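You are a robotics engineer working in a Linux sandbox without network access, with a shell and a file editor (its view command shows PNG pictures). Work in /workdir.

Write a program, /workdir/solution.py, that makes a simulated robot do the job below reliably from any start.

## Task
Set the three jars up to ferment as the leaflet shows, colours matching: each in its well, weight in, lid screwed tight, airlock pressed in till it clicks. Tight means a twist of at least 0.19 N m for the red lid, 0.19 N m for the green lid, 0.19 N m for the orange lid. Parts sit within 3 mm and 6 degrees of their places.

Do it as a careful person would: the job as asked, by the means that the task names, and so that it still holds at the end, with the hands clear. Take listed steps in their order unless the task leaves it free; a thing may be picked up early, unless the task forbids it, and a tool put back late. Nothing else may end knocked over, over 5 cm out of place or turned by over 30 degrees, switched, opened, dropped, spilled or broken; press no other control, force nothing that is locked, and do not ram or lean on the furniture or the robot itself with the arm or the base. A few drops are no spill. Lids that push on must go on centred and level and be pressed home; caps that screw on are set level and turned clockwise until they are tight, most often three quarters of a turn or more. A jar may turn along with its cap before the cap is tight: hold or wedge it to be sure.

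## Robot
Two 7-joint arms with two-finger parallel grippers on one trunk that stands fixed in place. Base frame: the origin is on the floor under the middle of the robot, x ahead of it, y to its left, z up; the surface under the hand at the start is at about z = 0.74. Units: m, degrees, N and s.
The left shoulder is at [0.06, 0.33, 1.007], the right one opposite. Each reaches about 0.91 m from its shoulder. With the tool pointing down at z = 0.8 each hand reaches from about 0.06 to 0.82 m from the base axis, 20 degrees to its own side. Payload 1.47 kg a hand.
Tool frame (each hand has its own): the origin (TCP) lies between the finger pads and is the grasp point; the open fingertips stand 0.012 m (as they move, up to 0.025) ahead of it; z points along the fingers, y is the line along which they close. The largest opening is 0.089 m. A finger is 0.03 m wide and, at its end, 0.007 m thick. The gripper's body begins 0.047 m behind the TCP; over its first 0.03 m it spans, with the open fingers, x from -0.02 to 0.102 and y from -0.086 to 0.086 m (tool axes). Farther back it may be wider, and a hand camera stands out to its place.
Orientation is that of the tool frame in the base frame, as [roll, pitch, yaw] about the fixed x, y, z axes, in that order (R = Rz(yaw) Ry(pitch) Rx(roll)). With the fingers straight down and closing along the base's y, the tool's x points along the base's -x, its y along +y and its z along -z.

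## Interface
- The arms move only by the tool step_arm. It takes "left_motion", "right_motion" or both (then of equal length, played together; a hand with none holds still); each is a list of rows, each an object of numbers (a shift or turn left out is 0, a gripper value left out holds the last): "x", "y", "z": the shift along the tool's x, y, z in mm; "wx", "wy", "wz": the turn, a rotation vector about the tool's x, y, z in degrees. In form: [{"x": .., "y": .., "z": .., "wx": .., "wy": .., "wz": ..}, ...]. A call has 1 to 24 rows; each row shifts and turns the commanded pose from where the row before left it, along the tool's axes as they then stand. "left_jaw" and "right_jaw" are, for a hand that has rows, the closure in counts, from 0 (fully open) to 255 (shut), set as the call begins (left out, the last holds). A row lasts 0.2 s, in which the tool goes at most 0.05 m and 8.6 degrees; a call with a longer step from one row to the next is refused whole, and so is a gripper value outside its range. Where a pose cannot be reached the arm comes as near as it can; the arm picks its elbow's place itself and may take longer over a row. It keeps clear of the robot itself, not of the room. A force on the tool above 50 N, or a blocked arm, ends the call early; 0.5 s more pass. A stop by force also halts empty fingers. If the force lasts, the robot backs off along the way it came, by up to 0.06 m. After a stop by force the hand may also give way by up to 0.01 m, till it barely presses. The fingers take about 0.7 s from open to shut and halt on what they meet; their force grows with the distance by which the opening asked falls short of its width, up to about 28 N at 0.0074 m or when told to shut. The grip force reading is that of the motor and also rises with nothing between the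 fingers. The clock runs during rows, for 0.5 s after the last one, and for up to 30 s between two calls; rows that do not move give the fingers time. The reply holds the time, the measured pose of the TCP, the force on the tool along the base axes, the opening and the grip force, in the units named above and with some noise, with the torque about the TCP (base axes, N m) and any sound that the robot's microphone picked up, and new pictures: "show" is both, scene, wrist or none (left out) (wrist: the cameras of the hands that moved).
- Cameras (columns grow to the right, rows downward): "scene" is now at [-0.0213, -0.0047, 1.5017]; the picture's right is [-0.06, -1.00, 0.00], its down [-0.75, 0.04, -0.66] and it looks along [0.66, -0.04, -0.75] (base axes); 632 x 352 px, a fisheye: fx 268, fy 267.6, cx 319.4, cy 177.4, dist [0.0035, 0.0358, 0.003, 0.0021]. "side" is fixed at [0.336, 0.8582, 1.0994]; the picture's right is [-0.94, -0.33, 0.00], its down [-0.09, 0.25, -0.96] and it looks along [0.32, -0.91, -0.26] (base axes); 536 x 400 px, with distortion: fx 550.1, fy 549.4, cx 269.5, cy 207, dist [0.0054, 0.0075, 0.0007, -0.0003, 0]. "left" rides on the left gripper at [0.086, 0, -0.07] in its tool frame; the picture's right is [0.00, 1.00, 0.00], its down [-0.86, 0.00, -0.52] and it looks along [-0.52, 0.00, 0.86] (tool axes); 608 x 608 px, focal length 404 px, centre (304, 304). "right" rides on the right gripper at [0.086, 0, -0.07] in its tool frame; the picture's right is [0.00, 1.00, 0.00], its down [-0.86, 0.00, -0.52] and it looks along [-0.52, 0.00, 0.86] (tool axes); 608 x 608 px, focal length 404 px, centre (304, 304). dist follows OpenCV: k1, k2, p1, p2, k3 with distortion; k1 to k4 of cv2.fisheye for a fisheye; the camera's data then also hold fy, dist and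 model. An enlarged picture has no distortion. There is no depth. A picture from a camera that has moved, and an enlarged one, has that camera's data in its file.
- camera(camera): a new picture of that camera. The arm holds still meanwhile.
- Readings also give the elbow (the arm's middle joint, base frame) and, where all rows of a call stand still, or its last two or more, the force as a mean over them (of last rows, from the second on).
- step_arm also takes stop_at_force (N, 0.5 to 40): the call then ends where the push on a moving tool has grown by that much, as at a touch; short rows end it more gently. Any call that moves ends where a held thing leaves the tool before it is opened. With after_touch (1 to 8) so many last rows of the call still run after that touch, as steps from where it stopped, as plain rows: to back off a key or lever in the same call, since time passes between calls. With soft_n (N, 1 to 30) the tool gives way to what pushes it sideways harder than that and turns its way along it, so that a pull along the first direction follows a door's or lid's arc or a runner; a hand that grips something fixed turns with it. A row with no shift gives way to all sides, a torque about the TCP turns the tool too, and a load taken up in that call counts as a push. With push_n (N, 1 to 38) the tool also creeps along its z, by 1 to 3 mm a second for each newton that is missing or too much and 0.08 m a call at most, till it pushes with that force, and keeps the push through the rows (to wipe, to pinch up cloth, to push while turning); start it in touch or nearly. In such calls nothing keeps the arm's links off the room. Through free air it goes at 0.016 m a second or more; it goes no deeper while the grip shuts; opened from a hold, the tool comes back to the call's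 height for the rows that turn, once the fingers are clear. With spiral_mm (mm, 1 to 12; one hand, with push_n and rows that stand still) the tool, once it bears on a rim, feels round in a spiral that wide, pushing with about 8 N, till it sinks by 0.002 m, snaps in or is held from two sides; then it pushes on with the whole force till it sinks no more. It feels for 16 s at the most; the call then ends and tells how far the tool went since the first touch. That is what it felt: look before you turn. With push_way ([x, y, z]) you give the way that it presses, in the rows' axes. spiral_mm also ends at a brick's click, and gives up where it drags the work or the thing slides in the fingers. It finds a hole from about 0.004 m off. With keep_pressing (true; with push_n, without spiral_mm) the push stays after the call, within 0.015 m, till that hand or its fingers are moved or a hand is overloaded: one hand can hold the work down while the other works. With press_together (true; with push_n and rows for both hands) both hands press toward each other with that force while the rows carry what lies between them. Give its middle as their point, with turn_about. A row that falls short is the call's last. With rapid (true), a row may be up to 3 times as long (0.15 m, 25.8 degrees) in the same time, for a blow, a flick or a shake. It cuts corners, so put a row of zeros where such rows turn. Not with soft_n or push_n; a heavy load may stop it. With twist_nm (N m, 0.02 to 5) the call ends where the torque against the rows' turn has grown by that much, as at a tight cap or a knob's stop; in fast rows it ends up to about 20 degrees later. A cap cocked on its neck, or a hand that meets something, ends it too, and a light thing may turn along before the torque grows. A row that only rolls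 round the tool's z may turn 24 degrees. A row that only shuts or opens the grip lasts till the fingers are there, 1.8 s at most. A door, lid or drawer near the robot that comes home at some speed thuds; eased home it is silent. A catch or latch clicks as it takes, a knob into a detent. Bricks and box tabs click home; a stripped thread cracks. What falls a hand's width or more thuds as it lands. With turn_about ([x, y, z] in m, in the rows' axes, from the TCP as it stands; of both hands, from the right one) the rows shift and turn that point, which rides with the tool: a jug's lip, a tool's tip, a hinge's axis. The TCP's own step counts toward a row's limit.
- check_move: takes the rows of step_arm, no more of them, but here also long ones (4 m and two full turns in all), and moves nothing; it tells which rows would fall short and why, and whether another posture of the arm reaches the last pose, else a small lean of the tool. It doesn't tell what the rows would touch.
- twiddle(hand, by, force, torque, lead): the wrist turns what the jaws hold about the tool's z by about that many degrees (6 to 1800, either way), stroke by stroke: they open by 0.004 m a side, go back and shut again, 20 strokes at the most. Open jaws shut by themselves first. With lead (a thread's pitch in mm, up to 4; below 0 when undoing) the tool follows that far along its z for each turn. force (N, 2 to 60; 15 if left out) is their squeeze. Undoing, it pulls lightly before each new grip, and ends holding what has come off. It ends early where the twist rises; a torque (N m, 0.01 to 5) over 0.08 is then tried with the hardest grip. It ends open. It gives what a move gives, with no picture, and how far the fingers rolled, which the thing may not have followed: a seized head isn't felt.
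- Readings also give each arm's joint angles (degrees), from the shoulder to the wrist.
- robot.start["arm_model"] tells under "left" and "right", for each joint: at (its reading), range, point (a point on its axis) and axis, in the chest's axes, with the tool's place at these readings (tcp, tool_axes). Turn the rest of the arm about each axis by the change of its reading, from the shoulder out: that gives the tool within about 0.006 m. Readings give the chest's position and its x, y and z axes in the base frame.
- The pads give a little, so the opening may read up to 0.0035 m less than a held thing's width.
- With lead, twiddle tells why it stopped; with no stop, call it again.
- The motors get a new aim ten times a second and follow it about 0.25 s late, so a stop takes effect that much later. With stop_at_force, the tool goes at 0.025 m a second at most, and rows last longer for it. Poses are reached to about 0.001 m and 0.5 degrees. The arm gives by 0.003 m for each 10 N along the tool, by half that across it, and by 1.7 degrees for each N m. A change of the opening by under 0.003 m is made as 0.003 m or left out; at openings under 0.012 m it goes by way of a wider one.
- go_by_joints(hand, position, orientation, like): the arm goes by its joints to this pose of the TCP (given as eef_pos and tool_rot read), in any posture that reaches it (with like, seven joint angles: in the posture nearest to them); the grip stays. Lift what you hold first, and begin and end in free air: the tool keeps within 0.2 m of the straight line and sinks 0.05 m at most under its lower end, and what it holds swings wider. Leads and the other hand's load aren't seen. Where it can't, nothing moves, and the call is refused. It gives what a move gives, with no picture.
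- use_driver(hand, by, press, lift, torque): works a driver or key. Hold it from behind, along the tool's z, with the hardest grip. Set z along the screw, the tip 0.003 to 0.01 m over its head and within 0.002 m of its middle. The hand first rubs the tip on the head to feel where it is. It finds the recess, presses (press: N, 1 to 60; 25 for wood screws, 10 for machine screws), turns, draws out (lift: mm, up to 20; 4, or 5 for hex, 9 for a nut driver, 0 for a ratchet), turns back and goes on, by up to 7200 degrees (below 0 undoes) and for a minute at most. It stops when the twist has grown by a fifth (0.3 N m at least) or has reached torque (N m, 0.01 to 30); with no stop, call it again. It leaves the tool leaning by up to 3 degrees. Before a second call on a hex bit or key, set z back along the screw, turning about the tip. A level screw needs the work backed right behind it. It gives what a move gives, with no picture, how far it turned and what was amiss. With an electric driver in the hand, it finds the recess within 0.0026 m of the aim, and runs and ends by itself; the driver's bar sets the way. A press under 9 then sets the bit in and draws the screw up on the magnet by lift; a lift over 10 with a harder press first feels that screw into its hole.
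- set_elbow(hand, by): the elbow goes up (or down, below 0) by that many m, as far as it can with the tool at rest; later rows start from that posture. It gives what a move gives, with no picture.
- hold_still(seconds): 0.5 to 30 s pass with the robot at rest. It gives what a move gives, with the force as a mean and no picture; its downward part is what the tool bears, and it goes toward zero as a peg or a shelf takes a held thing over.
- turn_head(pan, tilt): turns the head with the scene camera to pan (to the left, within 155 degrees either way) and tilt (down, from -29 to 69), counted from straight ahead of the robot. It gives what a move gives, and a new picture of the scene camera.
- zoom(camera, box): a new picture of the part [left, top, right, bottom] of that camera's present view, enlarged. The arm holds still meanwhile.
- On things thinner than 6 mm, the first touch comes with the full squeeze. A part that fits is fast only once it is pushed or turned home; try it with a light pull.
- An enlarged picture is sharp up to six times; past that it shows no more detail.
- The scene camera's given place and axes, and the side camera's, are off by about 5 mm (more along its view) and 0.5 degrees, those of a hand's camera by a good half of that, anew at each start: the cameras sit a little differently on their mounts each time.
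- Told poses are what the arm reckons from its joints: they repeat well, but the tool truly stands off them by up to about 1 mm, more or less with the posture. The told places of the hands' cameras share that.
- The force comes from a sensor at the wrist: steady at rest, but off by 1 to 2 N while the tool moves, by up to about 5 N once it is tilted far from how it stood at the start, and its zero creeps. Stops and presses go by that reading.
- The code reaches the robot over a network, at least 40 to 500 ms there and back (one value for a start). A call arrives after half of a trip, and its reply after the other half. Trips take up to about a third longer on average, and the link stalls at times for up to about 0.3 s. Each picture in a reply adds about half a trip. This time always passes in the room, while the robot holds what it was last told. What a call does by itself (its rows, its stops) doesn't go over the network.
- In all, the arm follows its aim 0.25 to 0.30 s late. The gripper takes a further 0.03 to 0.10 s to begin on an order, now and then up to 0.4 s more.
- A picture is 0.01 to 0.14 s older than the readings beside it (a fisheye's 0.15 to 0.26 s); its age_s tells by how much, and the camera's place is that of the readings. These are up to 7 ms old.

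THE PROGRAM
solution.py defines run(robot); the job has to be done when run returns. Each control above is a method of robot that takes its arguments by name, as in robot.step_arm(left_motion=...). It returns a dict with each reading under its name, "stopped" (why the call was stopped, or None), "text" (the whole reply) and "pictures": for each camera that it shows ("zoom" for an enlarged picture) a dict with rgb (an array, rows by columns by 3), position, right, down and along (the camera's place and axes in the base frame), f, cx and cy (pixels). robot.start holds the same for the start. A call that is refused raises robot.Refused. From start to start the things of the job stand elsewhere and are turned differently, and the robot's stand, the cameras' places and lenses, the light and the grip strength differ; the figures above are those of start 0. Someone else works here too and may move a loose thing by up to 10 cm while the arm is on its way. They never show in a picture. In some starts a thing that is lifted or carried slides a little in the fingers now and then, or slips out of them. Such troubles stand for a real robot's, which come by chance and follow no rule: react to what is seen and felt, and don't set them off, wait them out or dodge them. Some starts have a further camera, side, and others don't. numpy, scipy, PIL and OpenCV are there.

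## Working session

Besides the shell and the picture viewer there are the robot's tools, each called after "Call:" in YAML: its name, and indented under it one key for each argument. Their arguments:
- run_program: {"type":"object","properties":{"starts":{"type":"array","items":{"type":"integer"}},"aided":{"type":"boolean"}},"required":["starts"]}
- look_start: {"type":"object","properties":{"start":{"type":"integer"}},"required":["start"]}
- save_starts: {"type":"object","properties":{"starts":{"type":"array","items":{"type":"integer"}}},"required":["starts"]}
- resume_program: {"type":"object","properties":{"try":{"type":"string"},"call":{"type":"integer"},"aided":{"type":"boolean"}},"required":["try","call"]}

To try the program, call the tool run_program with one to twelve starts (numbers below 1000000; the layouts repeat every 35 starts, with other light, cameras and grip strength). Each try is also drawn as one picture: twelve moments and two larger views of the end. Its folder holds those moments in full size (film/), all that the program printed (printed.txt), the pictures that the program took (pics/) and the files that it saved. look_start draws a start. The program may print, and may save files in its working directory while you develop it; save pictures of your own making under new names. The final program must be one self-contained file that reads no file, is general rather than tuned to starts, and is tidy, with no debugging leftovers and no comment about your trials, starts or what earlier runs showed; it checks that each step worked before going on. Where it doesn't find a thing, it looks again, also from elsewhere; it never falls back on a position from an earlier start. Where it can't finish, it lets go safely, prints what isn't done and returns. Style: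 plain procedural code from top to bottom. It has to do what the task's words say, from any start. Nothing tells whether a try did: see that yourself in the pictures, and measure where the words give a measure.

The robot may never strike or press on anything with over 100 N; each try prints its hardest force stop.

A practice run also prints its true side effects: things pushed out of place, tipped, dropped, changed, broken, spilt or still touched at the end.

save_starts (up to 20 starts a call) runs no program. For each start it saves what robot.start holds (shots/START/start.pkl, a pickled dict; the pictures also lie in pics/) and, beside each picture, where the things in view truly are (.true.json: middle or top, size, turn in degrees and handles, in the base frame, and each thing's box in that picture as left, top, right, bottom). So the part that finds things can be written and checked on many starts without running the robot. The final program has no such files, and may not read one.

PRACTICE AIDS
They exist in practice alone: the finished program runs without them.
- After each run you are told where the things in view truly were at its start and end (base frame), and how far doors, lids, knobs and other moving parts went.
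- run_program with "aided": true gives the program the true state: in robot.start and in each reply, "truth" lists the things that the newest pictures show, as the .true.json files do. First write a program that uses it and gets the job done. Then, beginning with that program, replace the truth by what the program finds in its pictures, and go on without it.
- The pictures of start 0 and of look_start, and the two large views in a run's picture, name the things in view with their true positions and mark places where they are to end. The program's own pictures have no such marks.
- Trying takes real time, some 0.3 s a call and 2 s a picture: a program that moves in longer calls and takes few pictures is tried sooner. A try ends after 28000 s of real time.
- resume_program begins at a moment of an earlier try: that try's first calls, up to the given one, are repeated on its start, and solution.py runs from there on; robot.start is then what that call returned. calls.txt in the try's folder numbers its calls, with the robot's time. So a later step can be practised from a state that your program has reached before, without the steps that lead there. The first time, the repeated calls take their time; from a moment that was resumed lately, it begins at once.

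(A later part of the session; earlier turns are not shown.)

```bash
cd /workdir/dev; cat p4_handling.py
```

```text
# -------------------------------------------------------------------------------------- handling

# How a part is taken, standing and fallen: the point of the tool that goes onto its axis, that
# point's height above its foot, its width there, and the opening on the way in.
STANDING = {
    "jar": (TCP, 0.078, 0.0625, FULL_GAP),
    "weight": (fingertip(KNOB_WIDTH), 0.0165, KNOB_WIDTH, 0.036),
    "lid": (fingertip(0.060) - [0.006, 0.0, 0.0], 0.0, 0.060, 0.080),
    "airlock": (TCP, 0.073, 0.0325, 0.055),
}
BY_ITS_BODY, BY_ITS_CAP = (TCP, 0.055, 0.028, 0.044), (TCP, 0.080, 0.0325, 0.046)
BY_ITS_NECK = (fingertip(0.016) - [0.0, 0.0, 0.008], 0.016, 0.016, 0.028)
BY_ITS_ENDS = (TCP + [0.0, 0.0, 0.003], AIRLOCK_HEIGHT / 2, AIRLOCK_HEIGHT, FULL_GAP)
FALLEN = {
    "jar": [(TCP, 0.060, 0.0625, FULL_GAP)],
    "weight": [(TCP, 0.010, 0.041, 0.062)],
    "lid": [(TCP, 0.012, 0.060, 0.080)],
    "airlock": [BY_ITS_BODY, BY_ITS_CAP, BY_ITS_NECK, BY_ITS_ENDS],
}
# The leans between which the camera and the wrist stay off the table when the fingers are at it.
LEAST_LEAN, MOST_LEAN = -30, 60
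# How the hand stands when it places a part: the TCP's height above the jar, the heading off the
# bearing, the least lean, and how much more lean than is needed will still do.
PLACING = {"jar": (0.90, 0, 15, 30), "weight": (0.912, 0, 0, 3), "lid": (0.90, 45, 0, 15), "airlock": (0.965, 0, 20, 55)}
# Steps ahead and to the side by which a part feels for its seat.
FEELERS = ((0, 0), (1, 0), (-1, 0), (0, 1), (0, -1), (2, 0), (-2, 0), (1, 1), (-1, -1), (1, -1), (-1, 1))


def worker(thing):
    """The hand that places this part."""
    if thing["kind"] == "weight":
        return min(SIDE, key=lambda hand: apart(SHOULDER[hand], well_of(thing)))
    return "left" if thing["kind"] == "jar" else "right"


def needed_lean(thing):
    z, off_heading, least, _ = PLACING[thing["kind"]]
    return max(least, least_lean(worker(thing), at(well_of(thing), z), off_heading, 0.638))


def obstacles(but):
    """Upright cylinders that hold everything but this thing, as rows of x, y, radius and top."""
    first, centre, last = (state["wells"][colour]["foot"] for colour in COLOURS)
    along = (last - first) / np.linalg.norm(last - first)
    board = [(s, 0.0, 0.056) for s in np.linspace(-0.115, 0.115, 11)] + list(itertools.product((-0.149, 0.149), (-0.034, 0.034), [0.024]))
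    discs = state["fixtures"] + [(*(centre + s * along + t * np.cross(along, UP))[:2], radius, centre[2]) for s, t, radius in board]
    for thing in known(but):
        for radius, height in rings(thing):
            x, y, z = thing["foot"] + height * thing["axis"]
            discs.append((x, y, radius, z + radius * math.hypot(*thing["axis"][:2])))
    return np.array(discs)


def fingers(gap):
    """Points on the fingers, in the tool frame."""
    levels = ((fingertip(gap)[2], 0.007), (0.0, 0.015), (-0.025, 0.03))
    return np.array([(x, side * (gap / 2 + out), z) for z, thickness in levels for x in (-0.015, 0.015)
                     for side in (-1, 1) for out in (0.0, thickness)])


def whole_hand(gap):
    """Points on the fingers, the gripper's body, its camera and the wrist, in the tool frame."""
    body = itertools.product((-0.02, 0.02), np.linspace(-0.086, 0.086, 9), (-0.047, -0.077))
    camera = itertools.product(np.linspace(0.04, 0.102, 4), (-0.025, 0.0, 0.025), (-0.047, -0.09))
    wrist = itertools.product((-0.05, 0.0), (-0.05, 0.0, 0.05), np.linspace(-0.11, -0.29, 7))
    return np.concatenate([fingers(gap), [*body, *camera, *wrist]])


def clearance(points, discs):
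    beside = np.linalg.norm(points[:, None, :2] - discs[:, :2], axis=2) - discs[:, 2]
    return np.maximum(beside, points[:, None, 2] - discs[:, 3]).min()


def best_grip(thing):
    """The grip with room around it that is fit to place the part, or else to put it down better; None if there is none."""
    kind, standing = thing["kind"], thing["axis"][2] > 0.7
    holds = [STANDING[kind]] if standing else FALLEN[kind]
    lowest, need, hover = hull(thing)[:, 2].min(), needed_lean(thing), ceiling()
    discs = obstacles(thing)
    discs = discs[discs[:, 3] > lowest + 0.003]
    toward = math.degrees(math.atan2(thing["axis"][1], thing["axis"][0]))
    leans = need + np.arange(0, 36, 5) if standing else np.arange(LEAST_LEAN, MOST_LEAN + 1, 10)
    grips = []
    for hold, hand, turn, lean in itertools.product(holds, SIDE, range(0, 360, 15), leans):
        point, height, width, opening = hold
        off_heading = wrap(toward + turn - bearing(hand, middle(thing)))
        heading = bearing(hand, middle(thing)) + off_heading
        axes = attitude(heading, lean)
        tcp = thing["foot"] + height * thing["axis"] - axes @ point
        tcp[2] = max(tcp[2], lowest + 0.003 - (fingers(width) @ axes[2]).min())
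        askew = abs(math.degrees(math.asin(min(1.0, abs(thing["axis"] @ axes[:, 1])))) - 90 * (hold is BY_ITS_ENDS))
        if abs(off_heading) > 155 or askew > 16 or not in_reach(hand, at(tcp, hover), heading, lean, 0.638):
            continue
        spare = righting_lean(thing["axis"] @ axes) - need
        direct = hand == worker(thing) and -4 < spare <= PLACING[kind][3] and (standing or hold is BY_ITS_BODY)
        room = clearance(tcp + whole_hand(opening) @ axes.T, discs)
        cost = 100 * (not direct) + abs(off_heading) / 10 + 3 * askew + np.interp(room, (-0.1, 0.0, 0.002, 0.02), (2500, 300, 90, 0))
        if kind == "airlock" and not direct:
            cost += abs(lean) / 3 + 40 * (hold is BY_ITS_ENDS)
        else:
            cost += abs(spare) / 3 + 60 * (spare + need < -20)
        cost += 60 * sum(old["height"] == height and abs(wrap(old["heading"] - heading)) < 20 for old in thing["tried"])
        grips.append({"hand": hand, "tcp": tcp, "heading": heading, "lean": float(lean), "height": height, "width": width,
                      "opening": opening, "direct": direct, "cost": cost})
    return min(grips, key=lambda grip: grip["cost"], default=None)


def taker(thing):
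    grip = best_grip(thing)
    return grip["hand"] if grip else min(SIDE, key=lambda hand: apart(SHOULDER[hand], thing["foot"]))


def in_hand(hand, pose, share):
    """A gripped thing's foot and axis in the tool frame. The fingers centre and align it: only a share of its side offset counts."""
    position, axes = measured(hand)
    height, (x, y, z) = pose["grip"]["height"], pose["axis"] @ axes
    axis = np.array([x, round(y), z]) / math.hypot(x, round(y), z)
    return (pose["foot"] + height * pose["axis"] - position) @ axes * [1, share, 1] - height * axis, axis


def pick(thing, grip):
    """Closes the hand on the thing, after a last look from just above it."""
    hand, above = grip["hand"], min(ceiling(), hull(thing)[:, 2].max() + 0.04)
    thing["tried"].append(grip)
    go_over(hand, at(grip["tcp"], ceiling()), grip["heading"], grip["lean"], gap=grip["opening"])
    if lower(hand, above, TCP, 6, step=0.01) > above + 0.003:
        raise Trouble("something is in the hand's way")
    picture = photograph(hand)
    pose = search([picture], [thing], grid(0.03, 0.001))
    if pose["score"] < 0.3 or apart(pose["foot"], thing["foot"]) > 0.006:
        raise Trouble("it is no longer there")
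    pose = fit([picture], pose)
    sound = pose["support"] > LIKELY and abs(pose["foot"][2] - thing["foot"][2]) < 0.008
    pose = levelled(picture, pose, thing["foot"][2]) if sound else thing
    tcp = grip["tcp"] + pose["foot"] - thing["foot"]
    thing["foot"] = pose["foot"]
    move(hand, at(tcp, above))
    if lower(hand, tcp[2], TCP, 6) > tcp[2] + 0.003:
        raise Trouble("the fingers met something")
    if abs(set_gap(hand, 0.0) - grip["width"]) > 0.005:
        thing["missed"].append(middle(thing))
        raise Trouble("the fingers did not close on it")
    thing.update(grip=grip, tried=[], merit=LIKELY)
    thing["held"] = in_hand(hand, thing, 0.0)
    state["held"] = thing


def as_held(hand, thing):
    """The held thing in the base frame."""
    position, axes = measured(hand)
    return dict(thing, foot=position + axes @ thing["held"][0], axis=axes @ thing["held"][1])


def still_held(hand, thing):
    return reading(hand, "finger_gap") > thing["grip"]["width"] - 0.007


def inspect(hand, thing):
    """Looks whether the held thing has slid. Gives its foot in the tool frame and the lean that makes it upright."""
    picture = photograph(hand)
    if not still_held(hand, thing):
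        raise Trouble("it slipped out of the fingers")
    axes, expected, found = measured(hand)[1], as_held(hand, thing), []
    slides = [0 * UP] + [length * direction for length in np.arange(0.003, 0.031, 0.003) for direction in (-UP, axes[:, 2])]
    for slide, turns in itertools.product(slides, ([], [axes[:, 1]])):
        pose = fit([picture], dict(expected, foot=expected["foot"] + slide), turns, (8, 4, 2))
        shift = middle(pose) - middle(expected)
        slid = np.linalg.norm(shift) > 0.002
        if np.linalg.norm(shift - slide) < 0.004:
            doubt = 0.15 if thing["kind"] == "airlock" else 0.06 * (not slid)
            found.append((pose["support"] - 0.04 * slid - doubt * len(turns), slid, pose))
    merit, slid, pose = max(found, key=lambda entry: entry[0], default=(0.0, False, None))
    if merit > (LIKELY if slid else thing["merit"] - 0.05):
        thing.update(held=in_hand(hand, pose, 0.5), merit=merit)
    return thing["held"][0], righting_lean(thing["held"][1])


def load_points(thing):
    """Points on the hand and on the thing that it holds, in the tool's axes and counted from the thing's foot."""
    foot, axis = thing["held"]
    return np.concatenate([whole_hand(thing["grip"]["width"]) - foot, hull(dict(thing, foot=np.zeros(3), axis=axis))])


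def carry(hand, thing, goal, heading, lean):
    """Takes the held thing's foot over the goal, low over the table and round what stands on it."""
    foot, aim = thing["held"][0], state[hand]
    start, discs = place_of(hand, foot), obstacles(thing)
    attitudes = np.linspace((aim["heading"], aim["lean"]), (heading, lean), 4)
    offsets = np.concatenate([load_points(thing) @ attitude(*angles).T for angles in attitudes])
    low = TABLE + 0.05 - offsets[:, 2].min()
    needed = discs[:, 3] + 0.01 + 0.1 * rings(thing)[-1][1] * (thing["kind"] == "jar") - offsets[:, None, 2]
    point, disc = np.nonzero(needed > low)
    spots, radii, needed = discs[disc, :2] - offsets[point, :2], discs[disc, 2] + 0.015, needed[point, disc]

    def safe_height(here, there):
        line = (there - here)[:2]
        share = np.clip((spots - here[:2]) @ line / (line @ line + 1e-9), 0.0, 1.0)
        return needed[np.linalg.norm(spots - here[:2] - share[:, None] * line, axis=1) < radii].max(initial=low)

    routes = []
    for via in [goal, *(np.array([x, y, 0.0]) for x in np.arange(0.46, 0.81, 0.035) for y in np.arange(-0.49, 0.5, 0.035))]:
        first = safe_height(start, via)
        second = max(first, safe_height(via, goal))
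        cost = apart(start, via) * (1 + 25 * (first - low)) + apart(via, goal) * (1.05 + 25 * (second - low))
        routes.append((cost, via, first, second))
    for limit, (_, via, first, second) in itertools.product((0.640, 0.646), sorted(routes, key=lambda route: route[0])):
        stops = [[*at(place, z) - attitude(heading, lean) @ foot, heading, lean] for place, z in ((via, first), (via, second), (goal, second))]
        along = stretches(hand, [*at(start, first) - aim["axes"] @ foot, aim["heading"], aim["lean"]], *stops)
        if min(along) >= FOLDED - 0.015 and max(along) <= limit:
            break
    else:
        raise Trouble("there is no way to carry it")
    lift(hand, max(first, start[2]), foot, step=0.01)
    foot, _ = inspect(hand, thing)
    travel(hand, at(via, first), heading, lean, first, foot, step=0.014, turn=4.0)
    if via is not goal:
        travel(hand, at(goal, second), heading, lean, second, foot, step=0.014)


def release(hand, gap, gently_to=0.0):
    """Opens the fingers and takes the hand up and clear, slowly as far as the given height."""
    thing, state["held"] = state["held"], None
    if thing:
        thing.update(as_held(hand, thing))
    set_gap(hand, gap)
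    if place_of(hand)[2] < gently_to:
        lift(hand, gently_to, step=0.003)
    top = at(place_of(hand), max(ceiling(), place_of(hand)[2]))
    move(hand, drawn_in(hand, top, state[hand]["heading"], state[hand]["lean"], 0.644), step=0.02)


def free_spot(hand, thing, lean, off_heading):
    """The roomiest spot for the held thing's foot that both this hand and the thing's worker reach, or None."""
    discs, points, here, spots = obstacles(thing), load_points(thing), place_of(hand, thing["held"][0]), []
    for x, y in itertools.product(np.arange(0.46, 0.63, 0.02), np.arange(-0.4, 0.41, 0.02)):
        heading, hover = bearing(hand, (x, y)) + off_heading, np.array([x, y, ceiling()])
        if in_reach(hand, hover, heading, lean, 0.62) and in_reach(worker(thing), hover, bearing(worker(thing), hover), 0.0, 0.62):
            offsets = points @ attitude(heading, lean).T
            spot = np.array([x, y, TABLE - offsets[:, 2].min()])
            spots.append((min(clearance(spot + offsets, discs[discs[:, 3] > TABLE]), 0.05) - 0.03 * apart(spot, here), spot))
    room, spot = max(spots, key=lambda entry: entry[0], default=(0.0, None))
    return spot if room > 0 else None


def put_down(hand, thing):
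    """Puts the held thing on a free spot, as nearly upright as the hand can turn it and facing so that it is easily taken."""
    righting = righting_lean(thing["held"][1])
    lean = min(righting, MOST_LEAN) if righting > -20 and thing["kind"] != "airlock" else thing["grip"]["lean"]
    if {"jar": 20, "lid": 60}.get(thing["kind"], 90) < righting - lean < 90:
        # It would topple from that slant, so it is laid on its side, to be taken anew.
        lean = righting - 90.5
    options = []
    for off_heading in (0, 45, -45, 90, -90, 135, -135):
        spot = free_spot(hand, thing, lean, off_heading)
        if spot is not None:
            heading = bearing(hand, spot) + off_heading
            grip = best_grip(dict(thing, foot=spot, axis=attitude(heading, lean) @ thing["held"][1]))
            options.append((abs(off_heading) / 6 + (grip["cost"] if grip else 1000), spot, heading))
    if not options:
        raise Trouble("there is no free spot for it")
    _, spot, heading = min(options, key=lambda option: option[0])
    carry(hand, thing, spot, heading, lean)
    lower(hand, spot[2] - 0.004, thing["held"][0], 3)
    release(hand, thing["grip"]["opening"])


def fetch(thing, there=False):
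    """Gets the thing into its worker's hand, by way of the table where it needs a new grip. There: it was just seen."""
    for _ in range(4):
        if not there:
            find(thing)
        grip, there = best_grip(thing), False
        if not grip:
            raise Trouble("it is out of reach")
        pick(thing, grip)
        if grip["direct"]:
            return grip["hand"]
        put_down(grip["hand"], thing)
    raise Trouble("there is no good grip on it")


def seat(hand, thing, place, above, home, spacing, push=0.0):
    """Lowers the held thing into its place, with a push of so many N, and feels round where it stops short of home."""
    heading, least = bearing(hand, place) + PLACING[thing["kind"]][1], needed_lean(thing)
    carry(hand, thing, place, heading, max(righting_lean(thing["held"][1]), least))
    if abs(reading(hand, "joint angles")[0]) > 150:
        raise Trouble("the shoulder is too near the end of its range")
    for number, (ahead, aside) in enumerate(FEELERS):
        if number in (0, 1, 5):
            foot, lean = inspect(hand, thing)
        spot = place + spacing * (ahead * way(heading) + aside * way(heading + 90))
        move(hand, at(spot, max(above, place_of(hand, foot)[2])), lean=max(lean, least - 3), point=foot)
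        zero = load(hand)
        depth = lower(hand, home[0], foot, 3, step=0.003) - home[0]
        if push and depth > 0.001:
            press(hand, zero, push, depth + 0.003)
        if place_of(hand, foot)[2] < home[1]:
            return foot
        lift(hand, max(above, place_of(hand, foot)[2] + 0.005), foot, step=0.01)
    raise Trouble("it does not go into its place")


def recover():
    """Puts down what the working hand still holds, and takes the hand clear."""
    hand, thing = state["hand"], state["held"]
    if thing and set_gap(hand, 0.0) and still_held(hand, thing):
        try:
            put_down(hand, thing)
        except Trouble as trouble:
            print(f"It could not be put on a free spot: {trouble}.")
    thing = state["held"]
    if thing and still_held(hand, thing):
        lower(hand, TABLE, thing["held"][0], 3)
    elif thing:
        thing.update(foot=at(place_of(hand), TABLE), axis=UP)
        state["held"] = None
    squeezing = reading(hand, "grip_force") > 5
    try:
        release(hand, min(FULL_GAP, float(reading(hand, "finger_gap")) + 0.005 * squeezing))
    except Trouble:
        unlock(hand)
```

```bash
cd /workdir/dev; cat p5_steps.py
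```

```text
# ------------------------------------------------------------------------------------- the steps

# Each step is a look, which tells whether the part is as it should be, and the work that gets it there.
ATTEMPTS = 10
# The twist that a lid is given, well over the 0.19 N m that it needs, and the push that keeps its jar from turning along.
TWIST, HOLD_DOWN = 0.27, 20.0
# How far the hand aims below a lid that it turns or lets go of: the push keeps the jar from rocking and jolting its weight.
STEADYING = 0.0045 * UP
# The opening that frees a weight's knob and still fits into a jar's mouth.
MOUTH_GAP = 0.0168
LID_DOWN = RIM - 0.012


def jar_of(thing):
    return state["things"]["jar", thing["colour"]]


def sight_jar(picture, jar):
    """Tells whether the open jar stands in its well, and notes just where."""
    mouth = refind(picture, dict(jar, kind="mouth", foot=at(well_of(jar), TABLE + WELL_FLOOR), axis=UP), 0.02)
    if mouth["score"] < 0.35 or mouth["support"] < LIKELY or abs(mouth["foot"][2] - TABLE - WELL_FLOOR) > 0.005:
        return False
    jar.update(foot=levelled(picture, mouth, TABLE + WELL_FLOOR)["foot"], axis=UP, lost=False)
    return True


def jar_is_set(jar):
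    picture = overlook(worker(jar), well_of(jar))
    if sight_jar(picture, jar):
        return True
    ring = refind(picture, state["wells"][jar["colour"]], 0.012)
    if ring["support"] > 0.8:
        state["wells"][jar["colour"]].update(levelled(picture, ring, TABLE + BOARD_TOP))
    return False


def set_jar(jar):
    hand, floor = fetch(jar), TABLE + WELL_FLOOR
    seat(hand, jar, well_of(jar), TABLE + BOARD_TOP + 0.008, (floor - 0.004, floor + 0.012), 0.003, 7.0)
    release(hand, FULL_GAP)


def weight_is_in(weight):
    jar = jar_of(weight)
    picture = overlook(worker(weight), jar["foot"])
    if not sight_jar(picture, jar):
        raise Trouble("its jar is not seen in its well")
    pose = refind(picture, dict(weight, foot=jar["foot"] + VEG_TOP * UP, axis=UP), 0.008)
    weight["there"] = pose["score"] > 0.65 and pose["support"] > LIKELY
    if weight["there"]:
        weight.update(foot=levelled(picture, pose, jar["foot"][2] + VEG_TOP)["foot"], axis=UP, lost=False)
    return weight["there"] and apart(weight["foot"], jar["foot"]) < min(0.0013 + 0.0002 * weight.get("shifts", 0), 0.0023)


def knob_depth(lean):
    """The lowest height of the TCP at which the fingers can open inside a jar's mouth."""
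    return RIM + 0.0045 + 0.015 * math.sin(math.radians(lean))


def centre_weight(hand, weight, jar):
    """Shifts a weight inside its jar: with the rim between the fingers, the back of the inner one pushes the knob."""
    off, radial, gap = weight["foot"] - jar["foot"], bearing(hand, jar["foot"]), 0.026
    turn = (math.degrees(math.atan2(off[1], off[0])) - radial) % 180 - 90
    for share, lean in itertools.product(np.linspace(1, 0, 7), range(10)):
        heading = radial + share * turn
        outward = way(heading + 90) * np.sign(off @ way(heading + 90))
        by_knob, by_wall = (jar["foot"] + (radius + gap / 2) * outward for radius in (KNOB_WIDTH / 2 + 0.007, 0.0185))
        if in_reach(hand, at(by_wall, ceiling()), heading, lean, 0.640):
            break
    tip, top = fingertip(gap), jar["foot"][2] + VEG_TOP + WEIGHT_HEIGHT
    go_over(hand, at(by_knob - attitude(heading, lean) @ tip, ceiling()), heading, lean, gap=gap)
    if lower(hand, top + 0.004, tip, 3) > top + 0.006:
        raise Trouble("the fingers met something")
    move(hand, at(by_wall, top + 0.004), point=tip, step=0.002, free=False)
    depth = lower(hand, top - 0.004, tip, 6, step=0.002)
    if depth < top - 0.0015:
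        move(hand, at(by_knob, depth), point=tip, step=0.001, free=False)
        move(hand, at((by_knob + by_wall) / 2, depth), point=tip, step=0.001, free=False)
        weight["shifts"] = weight.get("shifts", 0) + 1
    release(hand, gap, RIM + 0.02)


def put_weight_in(weight):
    jar = jar_of(weight)
    if weight["there"]:
        return centre_weight(worker(weight), weight, jar)
    hand = fetch(weight)
    foot, axis = weight["held"]
    home = max(jar["foot"][2] + VEG_TOP + 0.0005, knob_depth(righting_lean(axis)) + foot @ axis)
    seat(hand, weight, jar["foot"], RIM + 0.006, (home, home + 0.005), 0.001)
    release(hand, MOUTH_GAP, RIM + 0.02)


def sight_lid(picture, lid):
    """Tells whether the lid is on its jar, and notes how it sits."""
    poses = [dict(lid, foot=at(jar_of(lid)["foot"], z), axis=UP) for z in (LID_DOWN, LID_DOWN + 0.006, RIM)]
    pose = search([picture], poses, grid(0.025, 0.001))
    if pose["score"] < 0.55:
        return False
    lid.update(fit([picture], pose, across(UP)), lost=False)
    return lid["support"] > LIKELY


def lid_is_tight(lid):
    jar = jar_of(lid)
    picture = overlook(worker(lid), jar["foot"])
    lid["there"] = sight_lid(picture, lid)
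    if not lid["there"] and not sight_jar(picture, jar):
        raise Trouble("its jar is not seen in its well")
    return lid["there"] and lid.get("twisted", False) and lid["foot"][2] < LID_DOWN + 0.003 and upright(lid)


def regrip(hand, point, place, heading):
    """Lets go of the lid and takes it anew at this heading. Gives the force and twist that are read with no load."""
    set_gap(hand, 0.074)
    move(hand, place, heading, point=point, turn=8.4)
    call("hold_still", seconds=0.8)
    zero = load(hand, point)
    if abs(set_gap(hand, 0.0) - 2 * LID_RADIUS) > 0.004:
        raise Trouble("the fingers did not close on it")
    return zero


def tighten(hand, point, place):
    """Presses the jar into its well, so that it holds, and turns the lid on in small steps. Tells whether it got tight."""
    zero = regrip(hand, point, place, bearing(hand, place) + 25)
    move(hand, place - 0.01 * UP, point=point, step=0.003, free=False)
    twists, tight = [], False
    while not tight and len(twists) < 16:
        give = GIVE * ((load(hand, point) - zero)[:3] - HOLD_DOWN * UP)
        goal = np.clip(place_of(hand, point) + give, place - [0.008, 0.008, 0.02], place + 0.008)
        move(hand, goal, state[hand]["heading"] - 3.5, point=point, turn=2.0, free=False)
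        twists.append((load(hand, point) - zero)[3])
        tight = sum(twists[-2:]) / 2 >= TWIST
    move(hand, place - STEADYING, state[hand]["heading"] + 0.5, point=point, step=0.003, free=False)
    return tight or np.median(twists[-7:]) >= TWIST - 0.03


def screw_on(hand, lid, place):
    """Turns the lid clockwise in strokes, pressing lightly, until it stops and can be tightened."""
    point, radial = STANDING["lid"][0], bearing(hand, place)
    for _ in range(12):
        regrip(hand, point, place, radial + 45)
        move(hand, place - STEADYING, point=point, step=0.002, free=False)
        if move(hand, place - STEADYING - 0.001 * UP, radial - 45, point=point, free=False, twist_nm=0.1)["stopped"]:
            move(hand, place - STEADYING, point=point, step=0.002, free=False)
            if tighten(hand, point, place):
                lid["twisted"] = True
                return
    raise Trouble("it does not get tight")


def screw_lid_on(lid):
    hand, jar = worker(lid), jar_of(lid)
    lid["twisted"] = False
    if lid["there"] and upright(lid) and lid["foot"][2] < RIM - 0.004:
        place, lean = lid["foot"], needed_lean(lid)
        heading = bearing(hand, place) + 45
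        go_over(hand, at(place - attitude(heading, lean) @ STANDING["lid"][0], ceiling()), heading, lean, gap=0.074)
        if lower(hand, LID_DOWN, STANDING["lid"][0], 6) > LID_DOWN + 0.003:
            raise Trouble("the fingers met something")
    else:
        fetch(lid, lid["there"])
        place = place_of(hand, seat(hand, lid, jar["foot"], RIM + 0.005, (LID_DOWN + 0.001, RIM - 0.0035), 0.0012))
        lid.update(as_held(hand, lid))
        state["held"] = None
    screw_on(hand, lid, at(place, LID_DOWN))
    release(hand, 0.080)


def airlock_is_home(airlock):
    lid = state["things"]["lid", airlock["colour"]]
    state["top"] = LID_DOWN + 0.012 + AIRLOCK_HEIGHT
    picture = overlook(worker(airlock), lid["foot"])
    seen = search([picture], [lid], grid(0.03, 0.001))
    hole = project(picture, seen["foot"] + LID_HEIGHT * UP + grid(0.006, 0.001))
    airlock["there"] = sample(picture["shows"][airlock["colour"]], hole[None]).mean() > 0.45
    if airlock["there"]:
        airlock.update(foot=lid["foot"] + 0.004 * UP, axis=UP, lost=False)
    elif apart(seen["foot"], jar_of(lid)["foot"]) < 0.01 and sight_lid(picture, lid):
        lid.update(levelled(picture, lid, LID_DOWN))
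    else:
        raise Trouble("its lid is not seen in its place")
    return airlock["there"] and airlock.get("clicked", False)


def press_airlock_in(airlock):
    """Puts the airlock into its grommet and presses it home; one that stands in it already gets a harder push from above."""
    hand, lid, clicks = worker(airlock), state["things"]["lid", airlock["colour"]], state["clicks"]
    if airlock["there"]:
        heading, lean = bearing(hand, lid["foot"]), least_lean(hand, at(lid["foot"], ceiling()))
        corner, cap = fingertip(0.0) - [0.015 * min(1.0, lean / 3), 0.0, 0.0], airlock["foot"] + AIRLOCK_HEIGHT * UP
        go_over(hand, at(cap - attitude(heading, lean) @ corner, ceiling()), heading, lean, gap=0.0)
        lower(hand, cap[2] - 0.008, corner, 3, step=0.002)
        most, gap = 42.0, 0.0
    else:
        fetch(airlock)
        seat(hand, airlock, lid["foot"], LID_DOWN + LID_HEIGHT + 0.005, (LID_DOWN + 0.007, LID_DOWN + 0.012), 0.003, 11.0)
        most, gap = 22.0, airlock["grip"]["opening"]
    if state["clicks"] == clicks:
        call("hold_still", seconds=0.5)
        press(hand, load(hand), most, 0.05)
    airlock["clicked"] = state["clicks"] > clicks
    release(hand, gap)


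STEPS = (
    ("jar", ("orange", "green", "red"), jar_is_set, set_jar, "is not in its well"),
    ("weight", ("red", "green", "orange"), weight_is_in, put_weight_in, "is not in its jar"),
    ("lid", ("red", "green", "orange"), lid_is_tight, screw_lid_on, "is not screwed tight"),
    ("airlock", ("red", "green", "orange"), airlock_is_home, press_airlock_in, "is not pressed in"),
)


def complete(thing, is_done, work):
    """Looks and works in turn until the part is as it should be."""
    troubled = False
    for attempt in range(ATTEMPTS + 1):
        try:
            if troubled:
                recover()
            troubled = False
            if is_done(thing):
                thing["placed"] = True
                return
            if attempt < ATTEMPTS:
                work(thing)
        except Trouble as trouble:
            print(f"The {thing['colour']} {thing['kind']}: {trouble}.")
            troubled = True
    if troubled:
        recover()
    raise Trouble(f"the {thing['colour']} {thing['kind']} could not be placed")


def prepare(work, *given):
    """Does a piece of the preparation, and starts it anew after a trouble."""
    for _ in range(2):
        try:
            return work(*given)
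        except Trouble as trouble:
            print(f"Starting this anew: {trouble}.")
            withdraw()
    return work(*given)


def withdraw():
    for hand in SIDE:
        try:
            park(hand)
        except Trouble as trouble:
            print(f"The {hand} hand could not be parked: {trouble}.")


def run(robot):
    state.update(robot=robot, reading=robot.start, hand="left", held=None, clicks=0, top=RIM + 0.008, table={}, fixtures=[])
    state["head shift"], state["mount"] = np.zeros(3), {hand: np.zeros(6) for hand in SIDE}
    state["wells"] = {colour: new_thing("well", colour) for colour in COLOURS}
    state["things"] = {(kind, colour): new_thing(kind, colour)
                       for kind in ("lid", "airlock", "weight", "jar") for colour in COLOURS[::-1]}
    try:
        for hand in ("right", "left"):
            swing_to(hand, parking(hand), bearing(hand, parking(hand)), 0.0)
        prepare(survey)
        for hand in ("right", "left"):
            prepare(calibrate, hand)
        stand = [thing["foot"] for thing in known() if thing["kind"] == "airlock"]
        state["fixtures"] += [(x, y, 0.045, TABLE + BOARD_TOP) for x, y, _ in stand]
        for kind, colours, is_done, work, _ in STEPS:
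            for colour in colours:
                complete(state["things"][kind, colour], is_done, work)
            withdraw()
    except Trouble as trouble:
        print(f"Stopping: {trouble}.")
        withdraw()
    left = [f"the {colour} {kind} {fault}" for kind, colours, _, _, fault in STEPS for colour in colours
            if not state["things"][kind, colour]["placed"]]
    print("Not done: " + "; ".join(left) + "." if left else "All three jars are set up.")
```

```bash
cd /workdir/dev; cat insp_new.py; echo ------; cat t39.py; echo ------; cat t40.py; echo ------; cat t41.py; echo -----; cat logger.py; echo -----; cat tail.py; echo ----; cat off2.py; echo ---; cat h.sh; cat ed.py
```

```text
def held_poses(picture, expected, pivot):
    shifts = np.arange(-0.026, 0.0261, 0.001)[:, None] * picture["down"]
    out = [dict(fit([picture], expected, (), (8, 4, 2)),turns=0),dict(fit([picture], expected, [pivot], (8, 4, 2)),turns=1)]
    for angle in range(-36, 37, 12):
        axis = Rotation.from_rotvec(angle * pivot, degrees=True).apply(expected["axis"])
        poses = [posed(expected, middle(expected) + depth * picture["along"], axis) for depth in np.arange(-0.02, 0.0251, 0.003)]
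        seed = search([picture], poses, shifts)
        out.append(dict(fit([picture], seed, [pivot], (8, 4, 2)),turns=1))
        if angle == 0: out.append(dict(fit([picture], seed, [], (8, 4, 2)),turns=0))
    return [dict(p, score=float(likeness(picture, p, np.zeros((1, 3)))[0])) for p in out]
------
# table of all inspect pictures -> insp.pkl
import glob,re,os,pickle
out=[]
for d in sorted(glob.glob('/workdir/runs/0[23]*_start*')):
    f=d+'/log.txt'; r=os.path.basename(d)
    if not os.path.exists(d+'/pics.pkl') or not os.path.exists(f) or r[:3] not in ('021','026','027','031','034','035','037','038','039','040'): continue
    cur=None;n=None
    for l in open(f):
        if l.startswith('  PIC'): n=int(l.split()[1])
        m=re.match(r'# picked (\w+) (\w+) .* tilt (\S+) sc',l)
        if m: cur=(m[1],m[2],float(m[3])); k=0
        m=re.match(r'# inspect \[\s*(\S+)\s+(\S+)\s+(\S+)\s*\] lean (\S+) best (\S+) err \[\s*(\S+)\s+(\S+)\s+(\S+)\s*\] true tilt (\d+)',l)
        if m and cur: out.append(dict(run=r,n=n,colour=cur[0],kind=cur[1],tilt0=cur[2],k=k,v=[float(x) for x in m.groups()])); k+=1
pickle.dump(out,open('insp.pkl','wb')); print(len(out))
------
# candidates of the in-hand search, with truth -> cand.pkl
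from off2 import *
from multiprocessing import Pool
cv2.setNumThreads(1)
H={'jar':0.108,'weight':0.022,'lid':0.020,'airlock':0.083}
exec(open('insp_new.py').read())
I=pickle.load(open('insp.pkl','rb'))
rng=np.random.default_rng(0)
I=[i for i in I if i['tilt0']<3 and i['run'] not in ('027_start53x',)]
B=[i for i in I if np.linalg.norm(i['v'][5:8])>3.5 or abs(i['v'][2]-{'jar':73,'weight':41.5,'lid':26,'airlock':71}[i['kind']])>{'jar':7}.get(i['kind'],2.5)]
N=[I[k] for k in rng.permutation(len(I))[:int(sys.argv[1])] if I[k] not in B]
X=[dict(run='036_start158',n=n,colour='orange',kind='lid',k=1) for n in (2,6,8)]
kinds=sys.argv[2:] or list(H)
def one(i):
    P=pic(i['run'],i['n']); t=state['things'][i['kind'],i['colour']]; h=P['hand']
    e=as_held(h,t); T=tru(P,i['kind'],i['colour'],e['foot'])
    if not T: return None
    t0=time.time(); C=held_poses(P,e,measured(h)[1][:,1])
    f=lambda p:dict(err=(p['foot']+p['axis']*H[i['kind']]/2-T['centre'])*1e3,terr=math.degrees(math.acos(min(1,p['axis'][2])))-T['tilt'],score=p.get('score'),support=p.get('support'),
        shift=np.linalg.norm(middle(p)-middle(e))*1e3,side=(middle(p)-middle(e))@measured(h)[1][:,1]*1e3,turn=math.degrees(math.acos(min(1,p['axis']@e['axis']))),turns=p.get('turns'))
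    return dict(i,e=f(e),C=[f(p) for p in C],t=time.time()-t0)
if __name__=='__main__':
    with Pool(2) as p: R=[r for r in p.map(one,[i for i in sorted(B+N+X,key=lambda i:i['run']) if i['kind'] in kinds],8) if r]
    pickle.dump(R,open('cand.pkl','wb')); print(len(R),np.mean([r['t'] for r in R]))
------
import pickle,numpy as np,sys
np.set_printoptions(precision=1,suppress=True)
R=pickle.load(open('cand.pkl','rb'))
def fmt(c): return f"[err {c['err']} t {c['terr']:.0f} sc {c['score']:.2f} su {c['support']:.2f} sh {c['shift']:.1f} tu {c['turn']:.0f}]"
def merit(c,kind): return c['support']+c['score']-0.06*(c['shift']>2)-0.06*c['turns']-0.04*(c['turn']>5)-0.1*max(0,abs(c['side'])-2)
for kind in ('jar','weight','lid','airlock'):
    S=[r for r in R if r['kind']==kind]
    if not S: continue
    bad=0; E=[]
    for r in S:
        b=max(r['C'],key=lambda c:merit(c,kind)); slid=np.linalg.norm(r['e']['err'])>3.5 or abs(r['e']['terr'])>5
        wrong=np.linalg.norm(b['err'])>3.5 or abs(b['terr'])>5; E.append([*b['err'],b['terr']])
        bad+=wrong
        if (wrong and bad<7) or (slid and '-v' in sys.argv):
            o=min(r['C'],key=lambda c:np.linalg.norm(c['err'])+abs(c['terr'])/2)
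            print(' ','BAD' if wrong else 'ok ',r['run'],r['n'],r['colour'],'SLID' if slid else '',fmt(b),'stay %.2f %.2f'%(r['C'][0]['score'],r['C'][0]['support']),'| closest '+fmt(o) if wrong else '')
    st=np.array([[r['C'][0]['score'],r['C'][0]['support']] for r in S if np.linalg.norm(r['e']['err'])<3])
    print(kind,len(S),'bad',bad,'median abs',np.median(np.abs(E),0),'stay score/support pct',(np.percentile(st,[2,10,50],axis=0)*100).T.round().tolist())
-----


# ---- development only
import pickle, os
np.set_printoptions(precision=4,suppress=True,linewidth=200)
LOGF=open('log.txt','w'); PICS=[]
def log(*a): LOGF.write(' '.join(map(str,a))+'\n'); LOGF.flush()
class Proxy:
    def __init__(s,r): s.r=r; s.start=r.start; s.Refused=r.Refused; s.n=0; s.truth=r.start.get('truth')
    def __getattr__(s,name):
        def f(**kw):
            s.n+=1
            try: r=getattr(s.r,name)(**kw)
            except Exception as e: log(s.n,name,'REFUSED',e); raise
            if r.get('truth'): s.truth=r['truth']
            h=kw.get('hand') or ('left' if 'left_motion' in kw else 'right' if 'right_motion' in kw else None)
            ex=[l[:260].replace("the commanded pose now lies on the row's line, as far along as the tool got",'') for l in r['text'].split('\n') if not l.startswith(('left_','right_','chest','head','t:','stops so far')) and 'joints allow' not in l and 'times; it has' not in l]
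            j=lambda v:' '.join(map(str,v))
            if h and h+'_eef_pos' in r: log(s.n,r['t'],h[0],j(r[h+'_eef_pos']),'|',j(r[h+'_tool_rot']),'F',j(r[h+'_contact_force']),'T',j(r[h+'_wrist_torque']),'g',r[h+'_finger_gap'],'q',j(int(x) for x in r[h+'_joint angles']),*ex)
            elif name!='camera': log(s.n,name,*ex)
            return r
        return f
def true(name,near=None):
    c=[t for t in state['robot'].truth if t['name']==name]
    if near is not None: c.sort(key=lambda t:apart(t['centre'],near))
    return c[0]
def logtruth(*names):
    for t in state['robot'].truth:
        if any(n in t['name'] for n in names): log('   TRUE',t['name'],t['centre'],t['yaw'],t['tilt'],t['foot_top_z'])
-----


JN={'red':'beet jar','green':'bean jar','orange':'carrot jar'}
import copy, time
def tstr(thing):
    T=state['robot'].truth
    if not T: return ''
    k=thing['kind']; name={'jar':JN[thing['colour']],'mouth':JN[thing['colour']],'weight':'glass weight'}.get(k) or f"{thing['colour']} {k}"
    c=sorted([t for t in T if t['name']==name],key=lambda t:apart(t['centre'],thing['foot']))
    if not c: return 'TRUE unseen'
    H={'jar':0.108,'mouth':0.108,'weight':0.022,'lid':0.020,'airlock':0.083}[k]
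    return f"err {np.round((thing['foot']+thing['axis']*H/2-c[0]['centre'])*1000,1)} true tilt {c[0]['tilt']} z {c[0]['foot_top_z'][0]}"
def dstr(t):
    return f"{t['colour']} {t['kind']} {np.round(t['foot'],4)} tilt {math.degrees(math.acos(min(1,t['axis'][2]))):.1f} sc {t.get('score',0):.2f} sup {t.get('support',0):.2f} "+(tstr(t) if t['kind']!='well' else '')
def hook(name,after=None,before=None):
    f=globals()[name]
    def g(*a,**k):
        if before: before(*a,**k)
        r=f(*a,**k)
        if after: after(r,*a,**k)
        return r
    globals()[name]=g
def keep(r,hand):
    PICS.append(dict(n=state['robot'].n,fixtures=list(state['fixtures']),top=state['top'],hand=hand,mount=state['mount'][hand].copy(),table=state['table'][hand],truth=state['robot'].truth,things=copy.deepcopy(state['things']),wells=copy.deepcopy(state['wells']),reading={k:v for k,v in state['reading'].items() if k.startswith(hand)}))
    log('  PIC',state['robot'].n,hand)
hook('photograph',keep)
hook('survey',lambda r:[log('# survey',dstr(t),'LOST'*t['lost']) for t in [*state['wells'].values(),*state['things'].values()]])
hook('calibrate',lambda r,h:(log('# mount',h,np.round(state['mount'][h]*1000,1),'shift',state['head shift'],[w['foot'] for w in state['wells'].values()]),logtruth('board') if state['robot'].truth else 0))
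hook('locate',lambda r,h,t:log('# locate',h,r,dstr(t)))
hook('study',lambda r,p,t:log('# study',dstr(r),r['axis']))
hook('pick',lambda r,t,g:log('# picked',dstr(t)),lambda t,g:log('# grip',t['colour'],t['kind'],g['hand'],'off %.0f lean %.0f cost %.0f'%(g['heading']-bearing(g['hand'],g['tcp']),g['lean'],g['cost']),'direct' if g['direct'] else 'RELAY'))
_fit=fit; SUP=[]
def fit(*a,**k):
    r=_fit(*a,**k); SUP.append(r['support']); return r
hook('inspect',lambda r,h,t:log('# inspect',np.round(r[0]*1000,1),'lean %.1f best %.2f'%(r[1],max(SUP)),tstr(as_held(h,t))),lambda h,t:SUP.clear())
hook('put_down',lambda r,h,t:log('# put down',dstr(t)))
hook('recover',None,lambda:log('# RECOVER'))
hook('tighten',lambda r,*a:log('# tighten',r,np.round((np.array(TW[2::2])-TW[0])[:,3],2).tolist(),'F',np.round((TW[-1]-TW[0])[:3],1)),lambda *a:TW.clear())
TW=[]
hook('load',lambda r,*a:TW.append(r))
hook('press',lambda r,h,z,m,d:log('# press',m,'clicks',state['clicks'],np.round((TW[-1]-z)[:3],1),len(TW),'z %.4f'%place_of(h)[2]),lambda *a:TW.clear())
hook('refind',lambda r,p,t,*a:log('  refind',dstr(r)) if t['kind']!='well' else 0)
def _look(f):
    def g(t):
        r=f(t); log('# LOOK',f.__name__,r,dstr(t) if r or t.get('there') else t['colour']); return r
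    return g
STEPS=tuple((k,c,_look(a),b,e) for k,c,a,b,e in STEPS)
_print=print
def print(*a):
    _print(*a); log('# PRINT',*a)
_run=run
def run(robot):
    t0=time.time()
    try: _run(Proxy(robot))
    except Exception as e:
        import traceback; _print('CRASH',repr(e)[:300],[(f.name,f.lineno) for f in traceback.extract_tb(e.__traceback__)][-6:])
    finally:
        pickle.dump(PICS,open('pics.pkl','wb')); _print('calls',state['robot'].n,'t',state['reading']['t'],'real %.0f cpu %.0f'%(time.time()-t0,time.process_time()))
----
import sys,time,collections,pickle,os,json,glob,copy; sys.path.insert(0,'/workdir/dev')
for f in ('p1_motion','p2_vision','p3_finding','p4_handling','p5_steps'): exec(open(f'/workdir/dev/{f}.py').read())
from data import sheet,JN
np.set_printoptions(precision=4,suppress=True,linewidth=200)
_C={}
def recs(run):
    if run not in _C: _C[run]={p['n']:p for p in pickle.load(open(f'/workdir/runs/{run}/pics.pkl','rb'))}
    return _C[run]
def pic(run,n):
    p=recs(run)[n]; h=p['hand']; f=sorted(glob.glob(f'/workdir/runs/{run}/pics/*_{h}.json'),key=lambda x:int(os.path.basename(x).split('_')[0]))
    f=[x for x in f if int(os.path.basename(x).split('_')[0])>0]
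    k=[m for m,q in recs(run).items() if q['hand']==h].index(n)
    t=json.load(open(f[k])); t['rgb']=cv2.imread(f[k][:-4]+'png')[...,::-1].copy()
    state.update(table={h:p['table']},things=copy.deepcopy(p['things']),wells=copy.deepcopy(p['wells']),reading=p['reading'],held=None,fixtures=[])
    P=remounted(develop(t,h),p['mount']); P['rgb']=t['rgb']; P['truth']=p['truth']; P['hand']=h
    return P
def draw(P,things,gain=1.3,parts=None):
    im=cv2.convertScaleAbs(P['rgb'],alpha=gain)
    for t in things:
        for prof,_ in parts or SHAPE[t['kind']]:
            h=cv2.convexHull(np.round((project(P,surface(t,prof))-0.5)*16).astype(np.int32)); cv2.polylines(im,[h],True,(255,255,0),1,cv2.LINE_AA,4)
    return im
def tru(P,kind,c,near=None):
    name={'jar':JN.get(c),'mouth':JN.get(c),'weight':'glass weight'}.get(kind) or f'{c} {kind}'
    L=[t for t in P['truth'] if t['name']==name]
    if near is not None: L.sort(key=lambda t:apart(t['centre'],near))
    return L and dict(new_thing(kind,c),foot=at(L[0]['centre'],L[0]['foot_top_z'][0]),tilt=L[0]['tilt'],centre=np.array(L[0]['centre']))
def tagged(run,pat):
    import re
    out=[];n=None
    for l in open(f'/workdir/runs/{run}/log.txt'):
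        if l.startswith('  PIC'): n=int(l.split()[1])
        elif re.search(pat,l): out.append(n)
    return out
---
#!/bin/bash
# headline log of a run
grep -E '^#' /workdir/runs/$1/log.txt | grep -vE "${2:-XXXX}" | sed -E 's/([ \[-])0\./\1./g; s/ +/ /g; s/^# //; s/true tilt/tt/' | cut -c1-${3:-150}
def rep(f,old,new,n=1):
    s=open('/workdir/dev/'+f).read()
    assert s.count(old)>=1,(f,old[:60])
    assert n!=1 or s.count(old)==1,(f,s.count(old),old[:60])
    open('/workdir/dev/'+f,'w').write(s.replace(old,new))
def repdef(f,name,new):
    import re
    s=open('/workdir/dev/'+f).read()
    i=s.index(f'def {name}('); m=re.search(r'\n\n\n(?=\S)',s[i:]); j=i+m.start() if m else len(s.rstrip('\n'))
    open('/workdir/dev/'+f,'w').write(s[:i]+new.strip('\n')+s[j:])
```

```bash
cd /workdir/dev; python3 t41.py -v | cut -c1-260; cat t30.py
```

```text
  BAD 026_start35 41 orange  [err [ 3.2 -1.7  4.2] t 2 sc 0.45 su 0.29 sh 4.7 tu 2] stay 0.46 0.17 | closest [err [ 2.6 -0.9  3.2] t 0 sc 0.46 su 0.17 sh 2.8 tu 0]
  ok  026_start43 35 orange SLID [err [-0.5 -0.1  0.3] t -0 sc 0.67 su 0.52 sh 22.3 tu 0] stay 0.27 0.00 
  BAD 026_start43 37 orange SLID [err [-0.6 -1.   1. ] t 15 sc 0.44 su 0.16 sh 27.7 tu 16] stay 0.18 0.00 | closest [err [ 2.6 -1.8  2.2] t -1 sc 0.36 su 0.09 sh 25.9 tu 0]
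  BAD 026_start43 45 orange SLID [err [ 1.6 -3.2  2.5] t -1 sc 0.44 su 0.11 sh 25.2 tu 0] stay 0.18 0.00 | closest [err [ 0.6 -2.4  2.6] t 2 sc 0.47 su 0.10 sh 23.0 tu 3]
  BAD 026_start43 72 orange SLID [err [-3.3  1.5 -6.6] t 37 sc 0.52 su 0.14 sh 8.6 tu 38] stay 0.16 0.00 | closest [err [ 0.3 -1.9  2.3] t -1 sc 0.44 su 0.11 sh 24.2 tu 0]
  BAD 026_start43 113 orange SLID [err [-0.8  0.2 -4.1] t 36 sc 0.51 su 0.14 sh 10.9 tu 36] stay 0.14 0.00 | closest [err [ 4.1 -3.1  3.1] t 0 sc 0.33 su 0.07 sh 27.4 tu 0]
  BAD 026_start49 38 orange  [err [-14.4  11.2 -21.9] t 18 sc 0.51 su 0.38 sh 23.7 tu 18] stay 0.47 0.31 | closest [err [ 2.1 -0.8  1.9] t 0 sc 0.47 su 0.27 sh 3.8 tu 0]
  BAD 027_start35 42 orange SLID [err [-4.4  1.8 -7.5] t 4 sc 0.48 su 0.29 sh 12.4 tu 0] stay 0.45 0.23 | closest [err [ 3.5 -2.2  4.2] t 4 sc 0.45 su 0.26 sh 2.3 tu 0]
  BAD 027_start53 40 orange SLID [err [ 9.  -6.2 13. ] t 2 sc 0.39 su 0.27 sh 18.3 tu 18] stay 0.31 0.10 | closest [err [ 1.4 -8.1  1.7] t 8 sc 0.33 su 0.10 sh 23.7 tu 23]
  BAD 031_start80 44 orange SLID [err [-1.4 -5.8 -1.2] t -5 sc 0.51 su 0.22 sh 27.3 tu 10] stay 0.37 0.12 | closest [err [-1.4 -5.8 -1.2] t -5 sc 0.51 su 0.22 sh 27.3 tu 10]
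  ok  034_start76 66 green SLID [err [-0.4  0.5 -0.7] t 0 sc 0.65 su 0.52 sh 7.3 tu 0] stay 0.63 0.22 
jar 95 bad 14 median abs [0.6 0.6 0.7 0.2] stay score/support pct [[44.0, 48.0, 59.0], [21.0, 29.0, 49.0]]
  ok  027_start40 264 green SLID [err [-0.2 -0.2 -0.3] t -1 sc 0.74 su 0.79 sh 8.3 tu 15] stay 0.65 0.38 
  BAD 027_start40 268 green SLID [err [-1.7 -1.  -0.2] t -6 sc 0.70 su 0.56 sh 6.9 tu 10] stay 0.67 0.42 | closest [err [-1.7 -1.  -0.2] t -6 sc 0.70 su 0.54 sh 6.9 tu 10]
  BAD 027_start40 272 green SLID [err [-2.1 -0.6  0.6] t -15 sc 0.67 su 0.44 sh 8.4 tu 0] stay 0.67 0.44 | closest [err [-2.4 -0.7 -0.7] t -5 sc 0.70 su 0.51 sh 6.5 tu 10]
  BAD 027_start40 285 green SLID [err [-1.9 -0.8  0.1] t -6 sc 0.70 su 0.53 sh 6.8 tu 9] stay 0.68 0.36 | closest [err [-1.9 -0.8  0.1] t -6 sc 0.70 su 0.53 sh 6.8 tu 9]
  BAD 027_start40 306 green SLID [err [-2.5 -1.4  0.3] t -14 sc 0.68 su 0.49 sh 7.9 tu 0] stay 0.68 0.49 | closest [err [-0.5 -0.6 -0.2] t -1 sc 0.70 su 0.46 sh 8.3 tu 13]
  ok  027_start50 144 green SLID [err [ 0.2 -0.7  0. ] t 0 sc 0.67 su 0.78 sh 4.2 tu 0] stay 0.67 0.78 
weight 113 bad 4 median abs [0.6 0.6 0.4 0.1] stay score/support pct [[63.0, 65.0, 67.0], [40.0, 53.0, 71.0]]
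  ok  021_start36 396 orange SLID [err [-1.6  0.1 -2.5] t 0 sc 0.71 su 0.74 sh 4.5 tu 2] stay 0.72 0.66 
  ok  021_start38 182 red SLID [err [-0.4 -1.2 -0.1] t 0 sc 0.91 su 0.91 sh 3.5 tu 3] stay 0.91 0.52 
  ok  026_start53 200 red SLID [err [-0.5  0.1 -0.6] t -1 sc 0.84 su 0.81 sh 5.6 tu 0] stay 0.84 0.81 
  ok  027_start53 441 orange SLID [err [-0.7 -1.  -0.7] t 0 sc 0.89 su 0.83 sh 4.7 tu 0] stay 0.89 0.83 
  ok  034_start117 246 red SLID [err [ 0.4  0.8 -0.8] t 0 sc 0.87 su 0.84 sh 3.2 tu 3] stay 0.86 0.49 
  ok  035_start148 363 green SLID [err [-0.9 -0.1 -1.4] t 0 sc 0.65 su 0.59 sh 2.4 tu 0] stay 0.65 0.59 
  ok  035_start159 267 green SLID [err [-0.1  0.2 -0.7] t 0 sc 0.65 su 0.55 sh 3.4 tu 1] stay 0.65 0.42 
  ok  036_start158 2 orange SLID [err [ 0.2 -1.2  0.1] t 0 sc 0.88 su 0.84 sh 0.2 tu 26] stay 0.60 0.27 
  ok  036_start158 6 orange SLID [err [ 0.2 -0.8 -0.4] t 0 sc 0.88 su 0.88 sh 0.8 tu 26] stay 0.64 0.16 
  ok  036_start158 8 orange SLID [err [ 0.2 -0.5 -0.2] t 0 sc 0.89 su 0.89 sh 0.5 tu 26] stay 0.64 0.19 
lid 107 bad 0 median abs [0.4 0.5 0.4 0.1] stay score/support pct [[60.0, 64.0, 78.0], [27.0, 50.0, 80.0]]
  BAD 021_start38 519 orange  [err [-12.8   1.6  -2.6] t 16 sc 0.89 su 0.54 sh 3.6 tu 17] stay 0.62 0.53 | closest [err [-0.9 -1.5  0.6] t -1 sc 0.62 su 0.53 sh 1.8 tu 0]
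  BAD 021_start38 523 orange  [err [-16.3  -5.7  -0.6] t 25 sc 0.88 su 0.58 sh 5.7 tu 25] stay 0.58 0.46 | closest [err [ 0.1 -1.   1.3] t 0 sc 0.58 su 0.49 sh 0.5 tu 0]
  BAD 021_start39 532 orange  [err [-1.7 -1.9 -4.2] t -1 sc 0.36 su 0.47 sh 2.6 tu 0] stay 0.36 0.47 | closest [err [-1.7 -1.8 -4.1] t -1 sc 0.35 su 0.43 sh 2.5 tu 0]
  BAD 027_start40 621 red  [err [-2.7 -2.  -1.2] t 3 sc 0.64 su 0.69 sh 1.6 tu 4] stay 0.63 0.60 | closest [err [ 0.3 -0.1  0.5] t -1 sc 0.63 su 0.59 sh 0.6 tu 0]
  BAD 027_start40 718 orange  [err [-3.8 -1.7 -1.4] t 4 sc 0.63 su 0.72 sh 2.1 tu 5] stay 0.61 0.56 | closest [err [ 0.3 -0.4  0.7] t -1 sc 0.61 su 0.56 sh 0.4 tu 0]
  BAD 027_start77 482 green SLID [err [-20.1  -9.6   0.7] t 32 sc 0.87 su 0.59 sh 9.9 tu 32] stay 0.61 0.67 | closest [err [-0.7 -0.9 -0.5] t 0 sc 0.61 su 0.67 sh 5.2 tu 0]
airlock 180 bad 11 median abs [0.6 0.6 0.4 0.8] stay score/support pct [[44.0, 58.0, 63.0], [49.0, 54.0, 67.0]]
from off2 import *
ims=[]
for a in sys.argv[1:]:
    run,n=a.split(':'); ims.append(cv2.convertScaleAbs(pic(run,int(n))['rgb'],alpha=1.2))
sheet(ims,min(3,len(ims)),440,sys.argv[1:])
```

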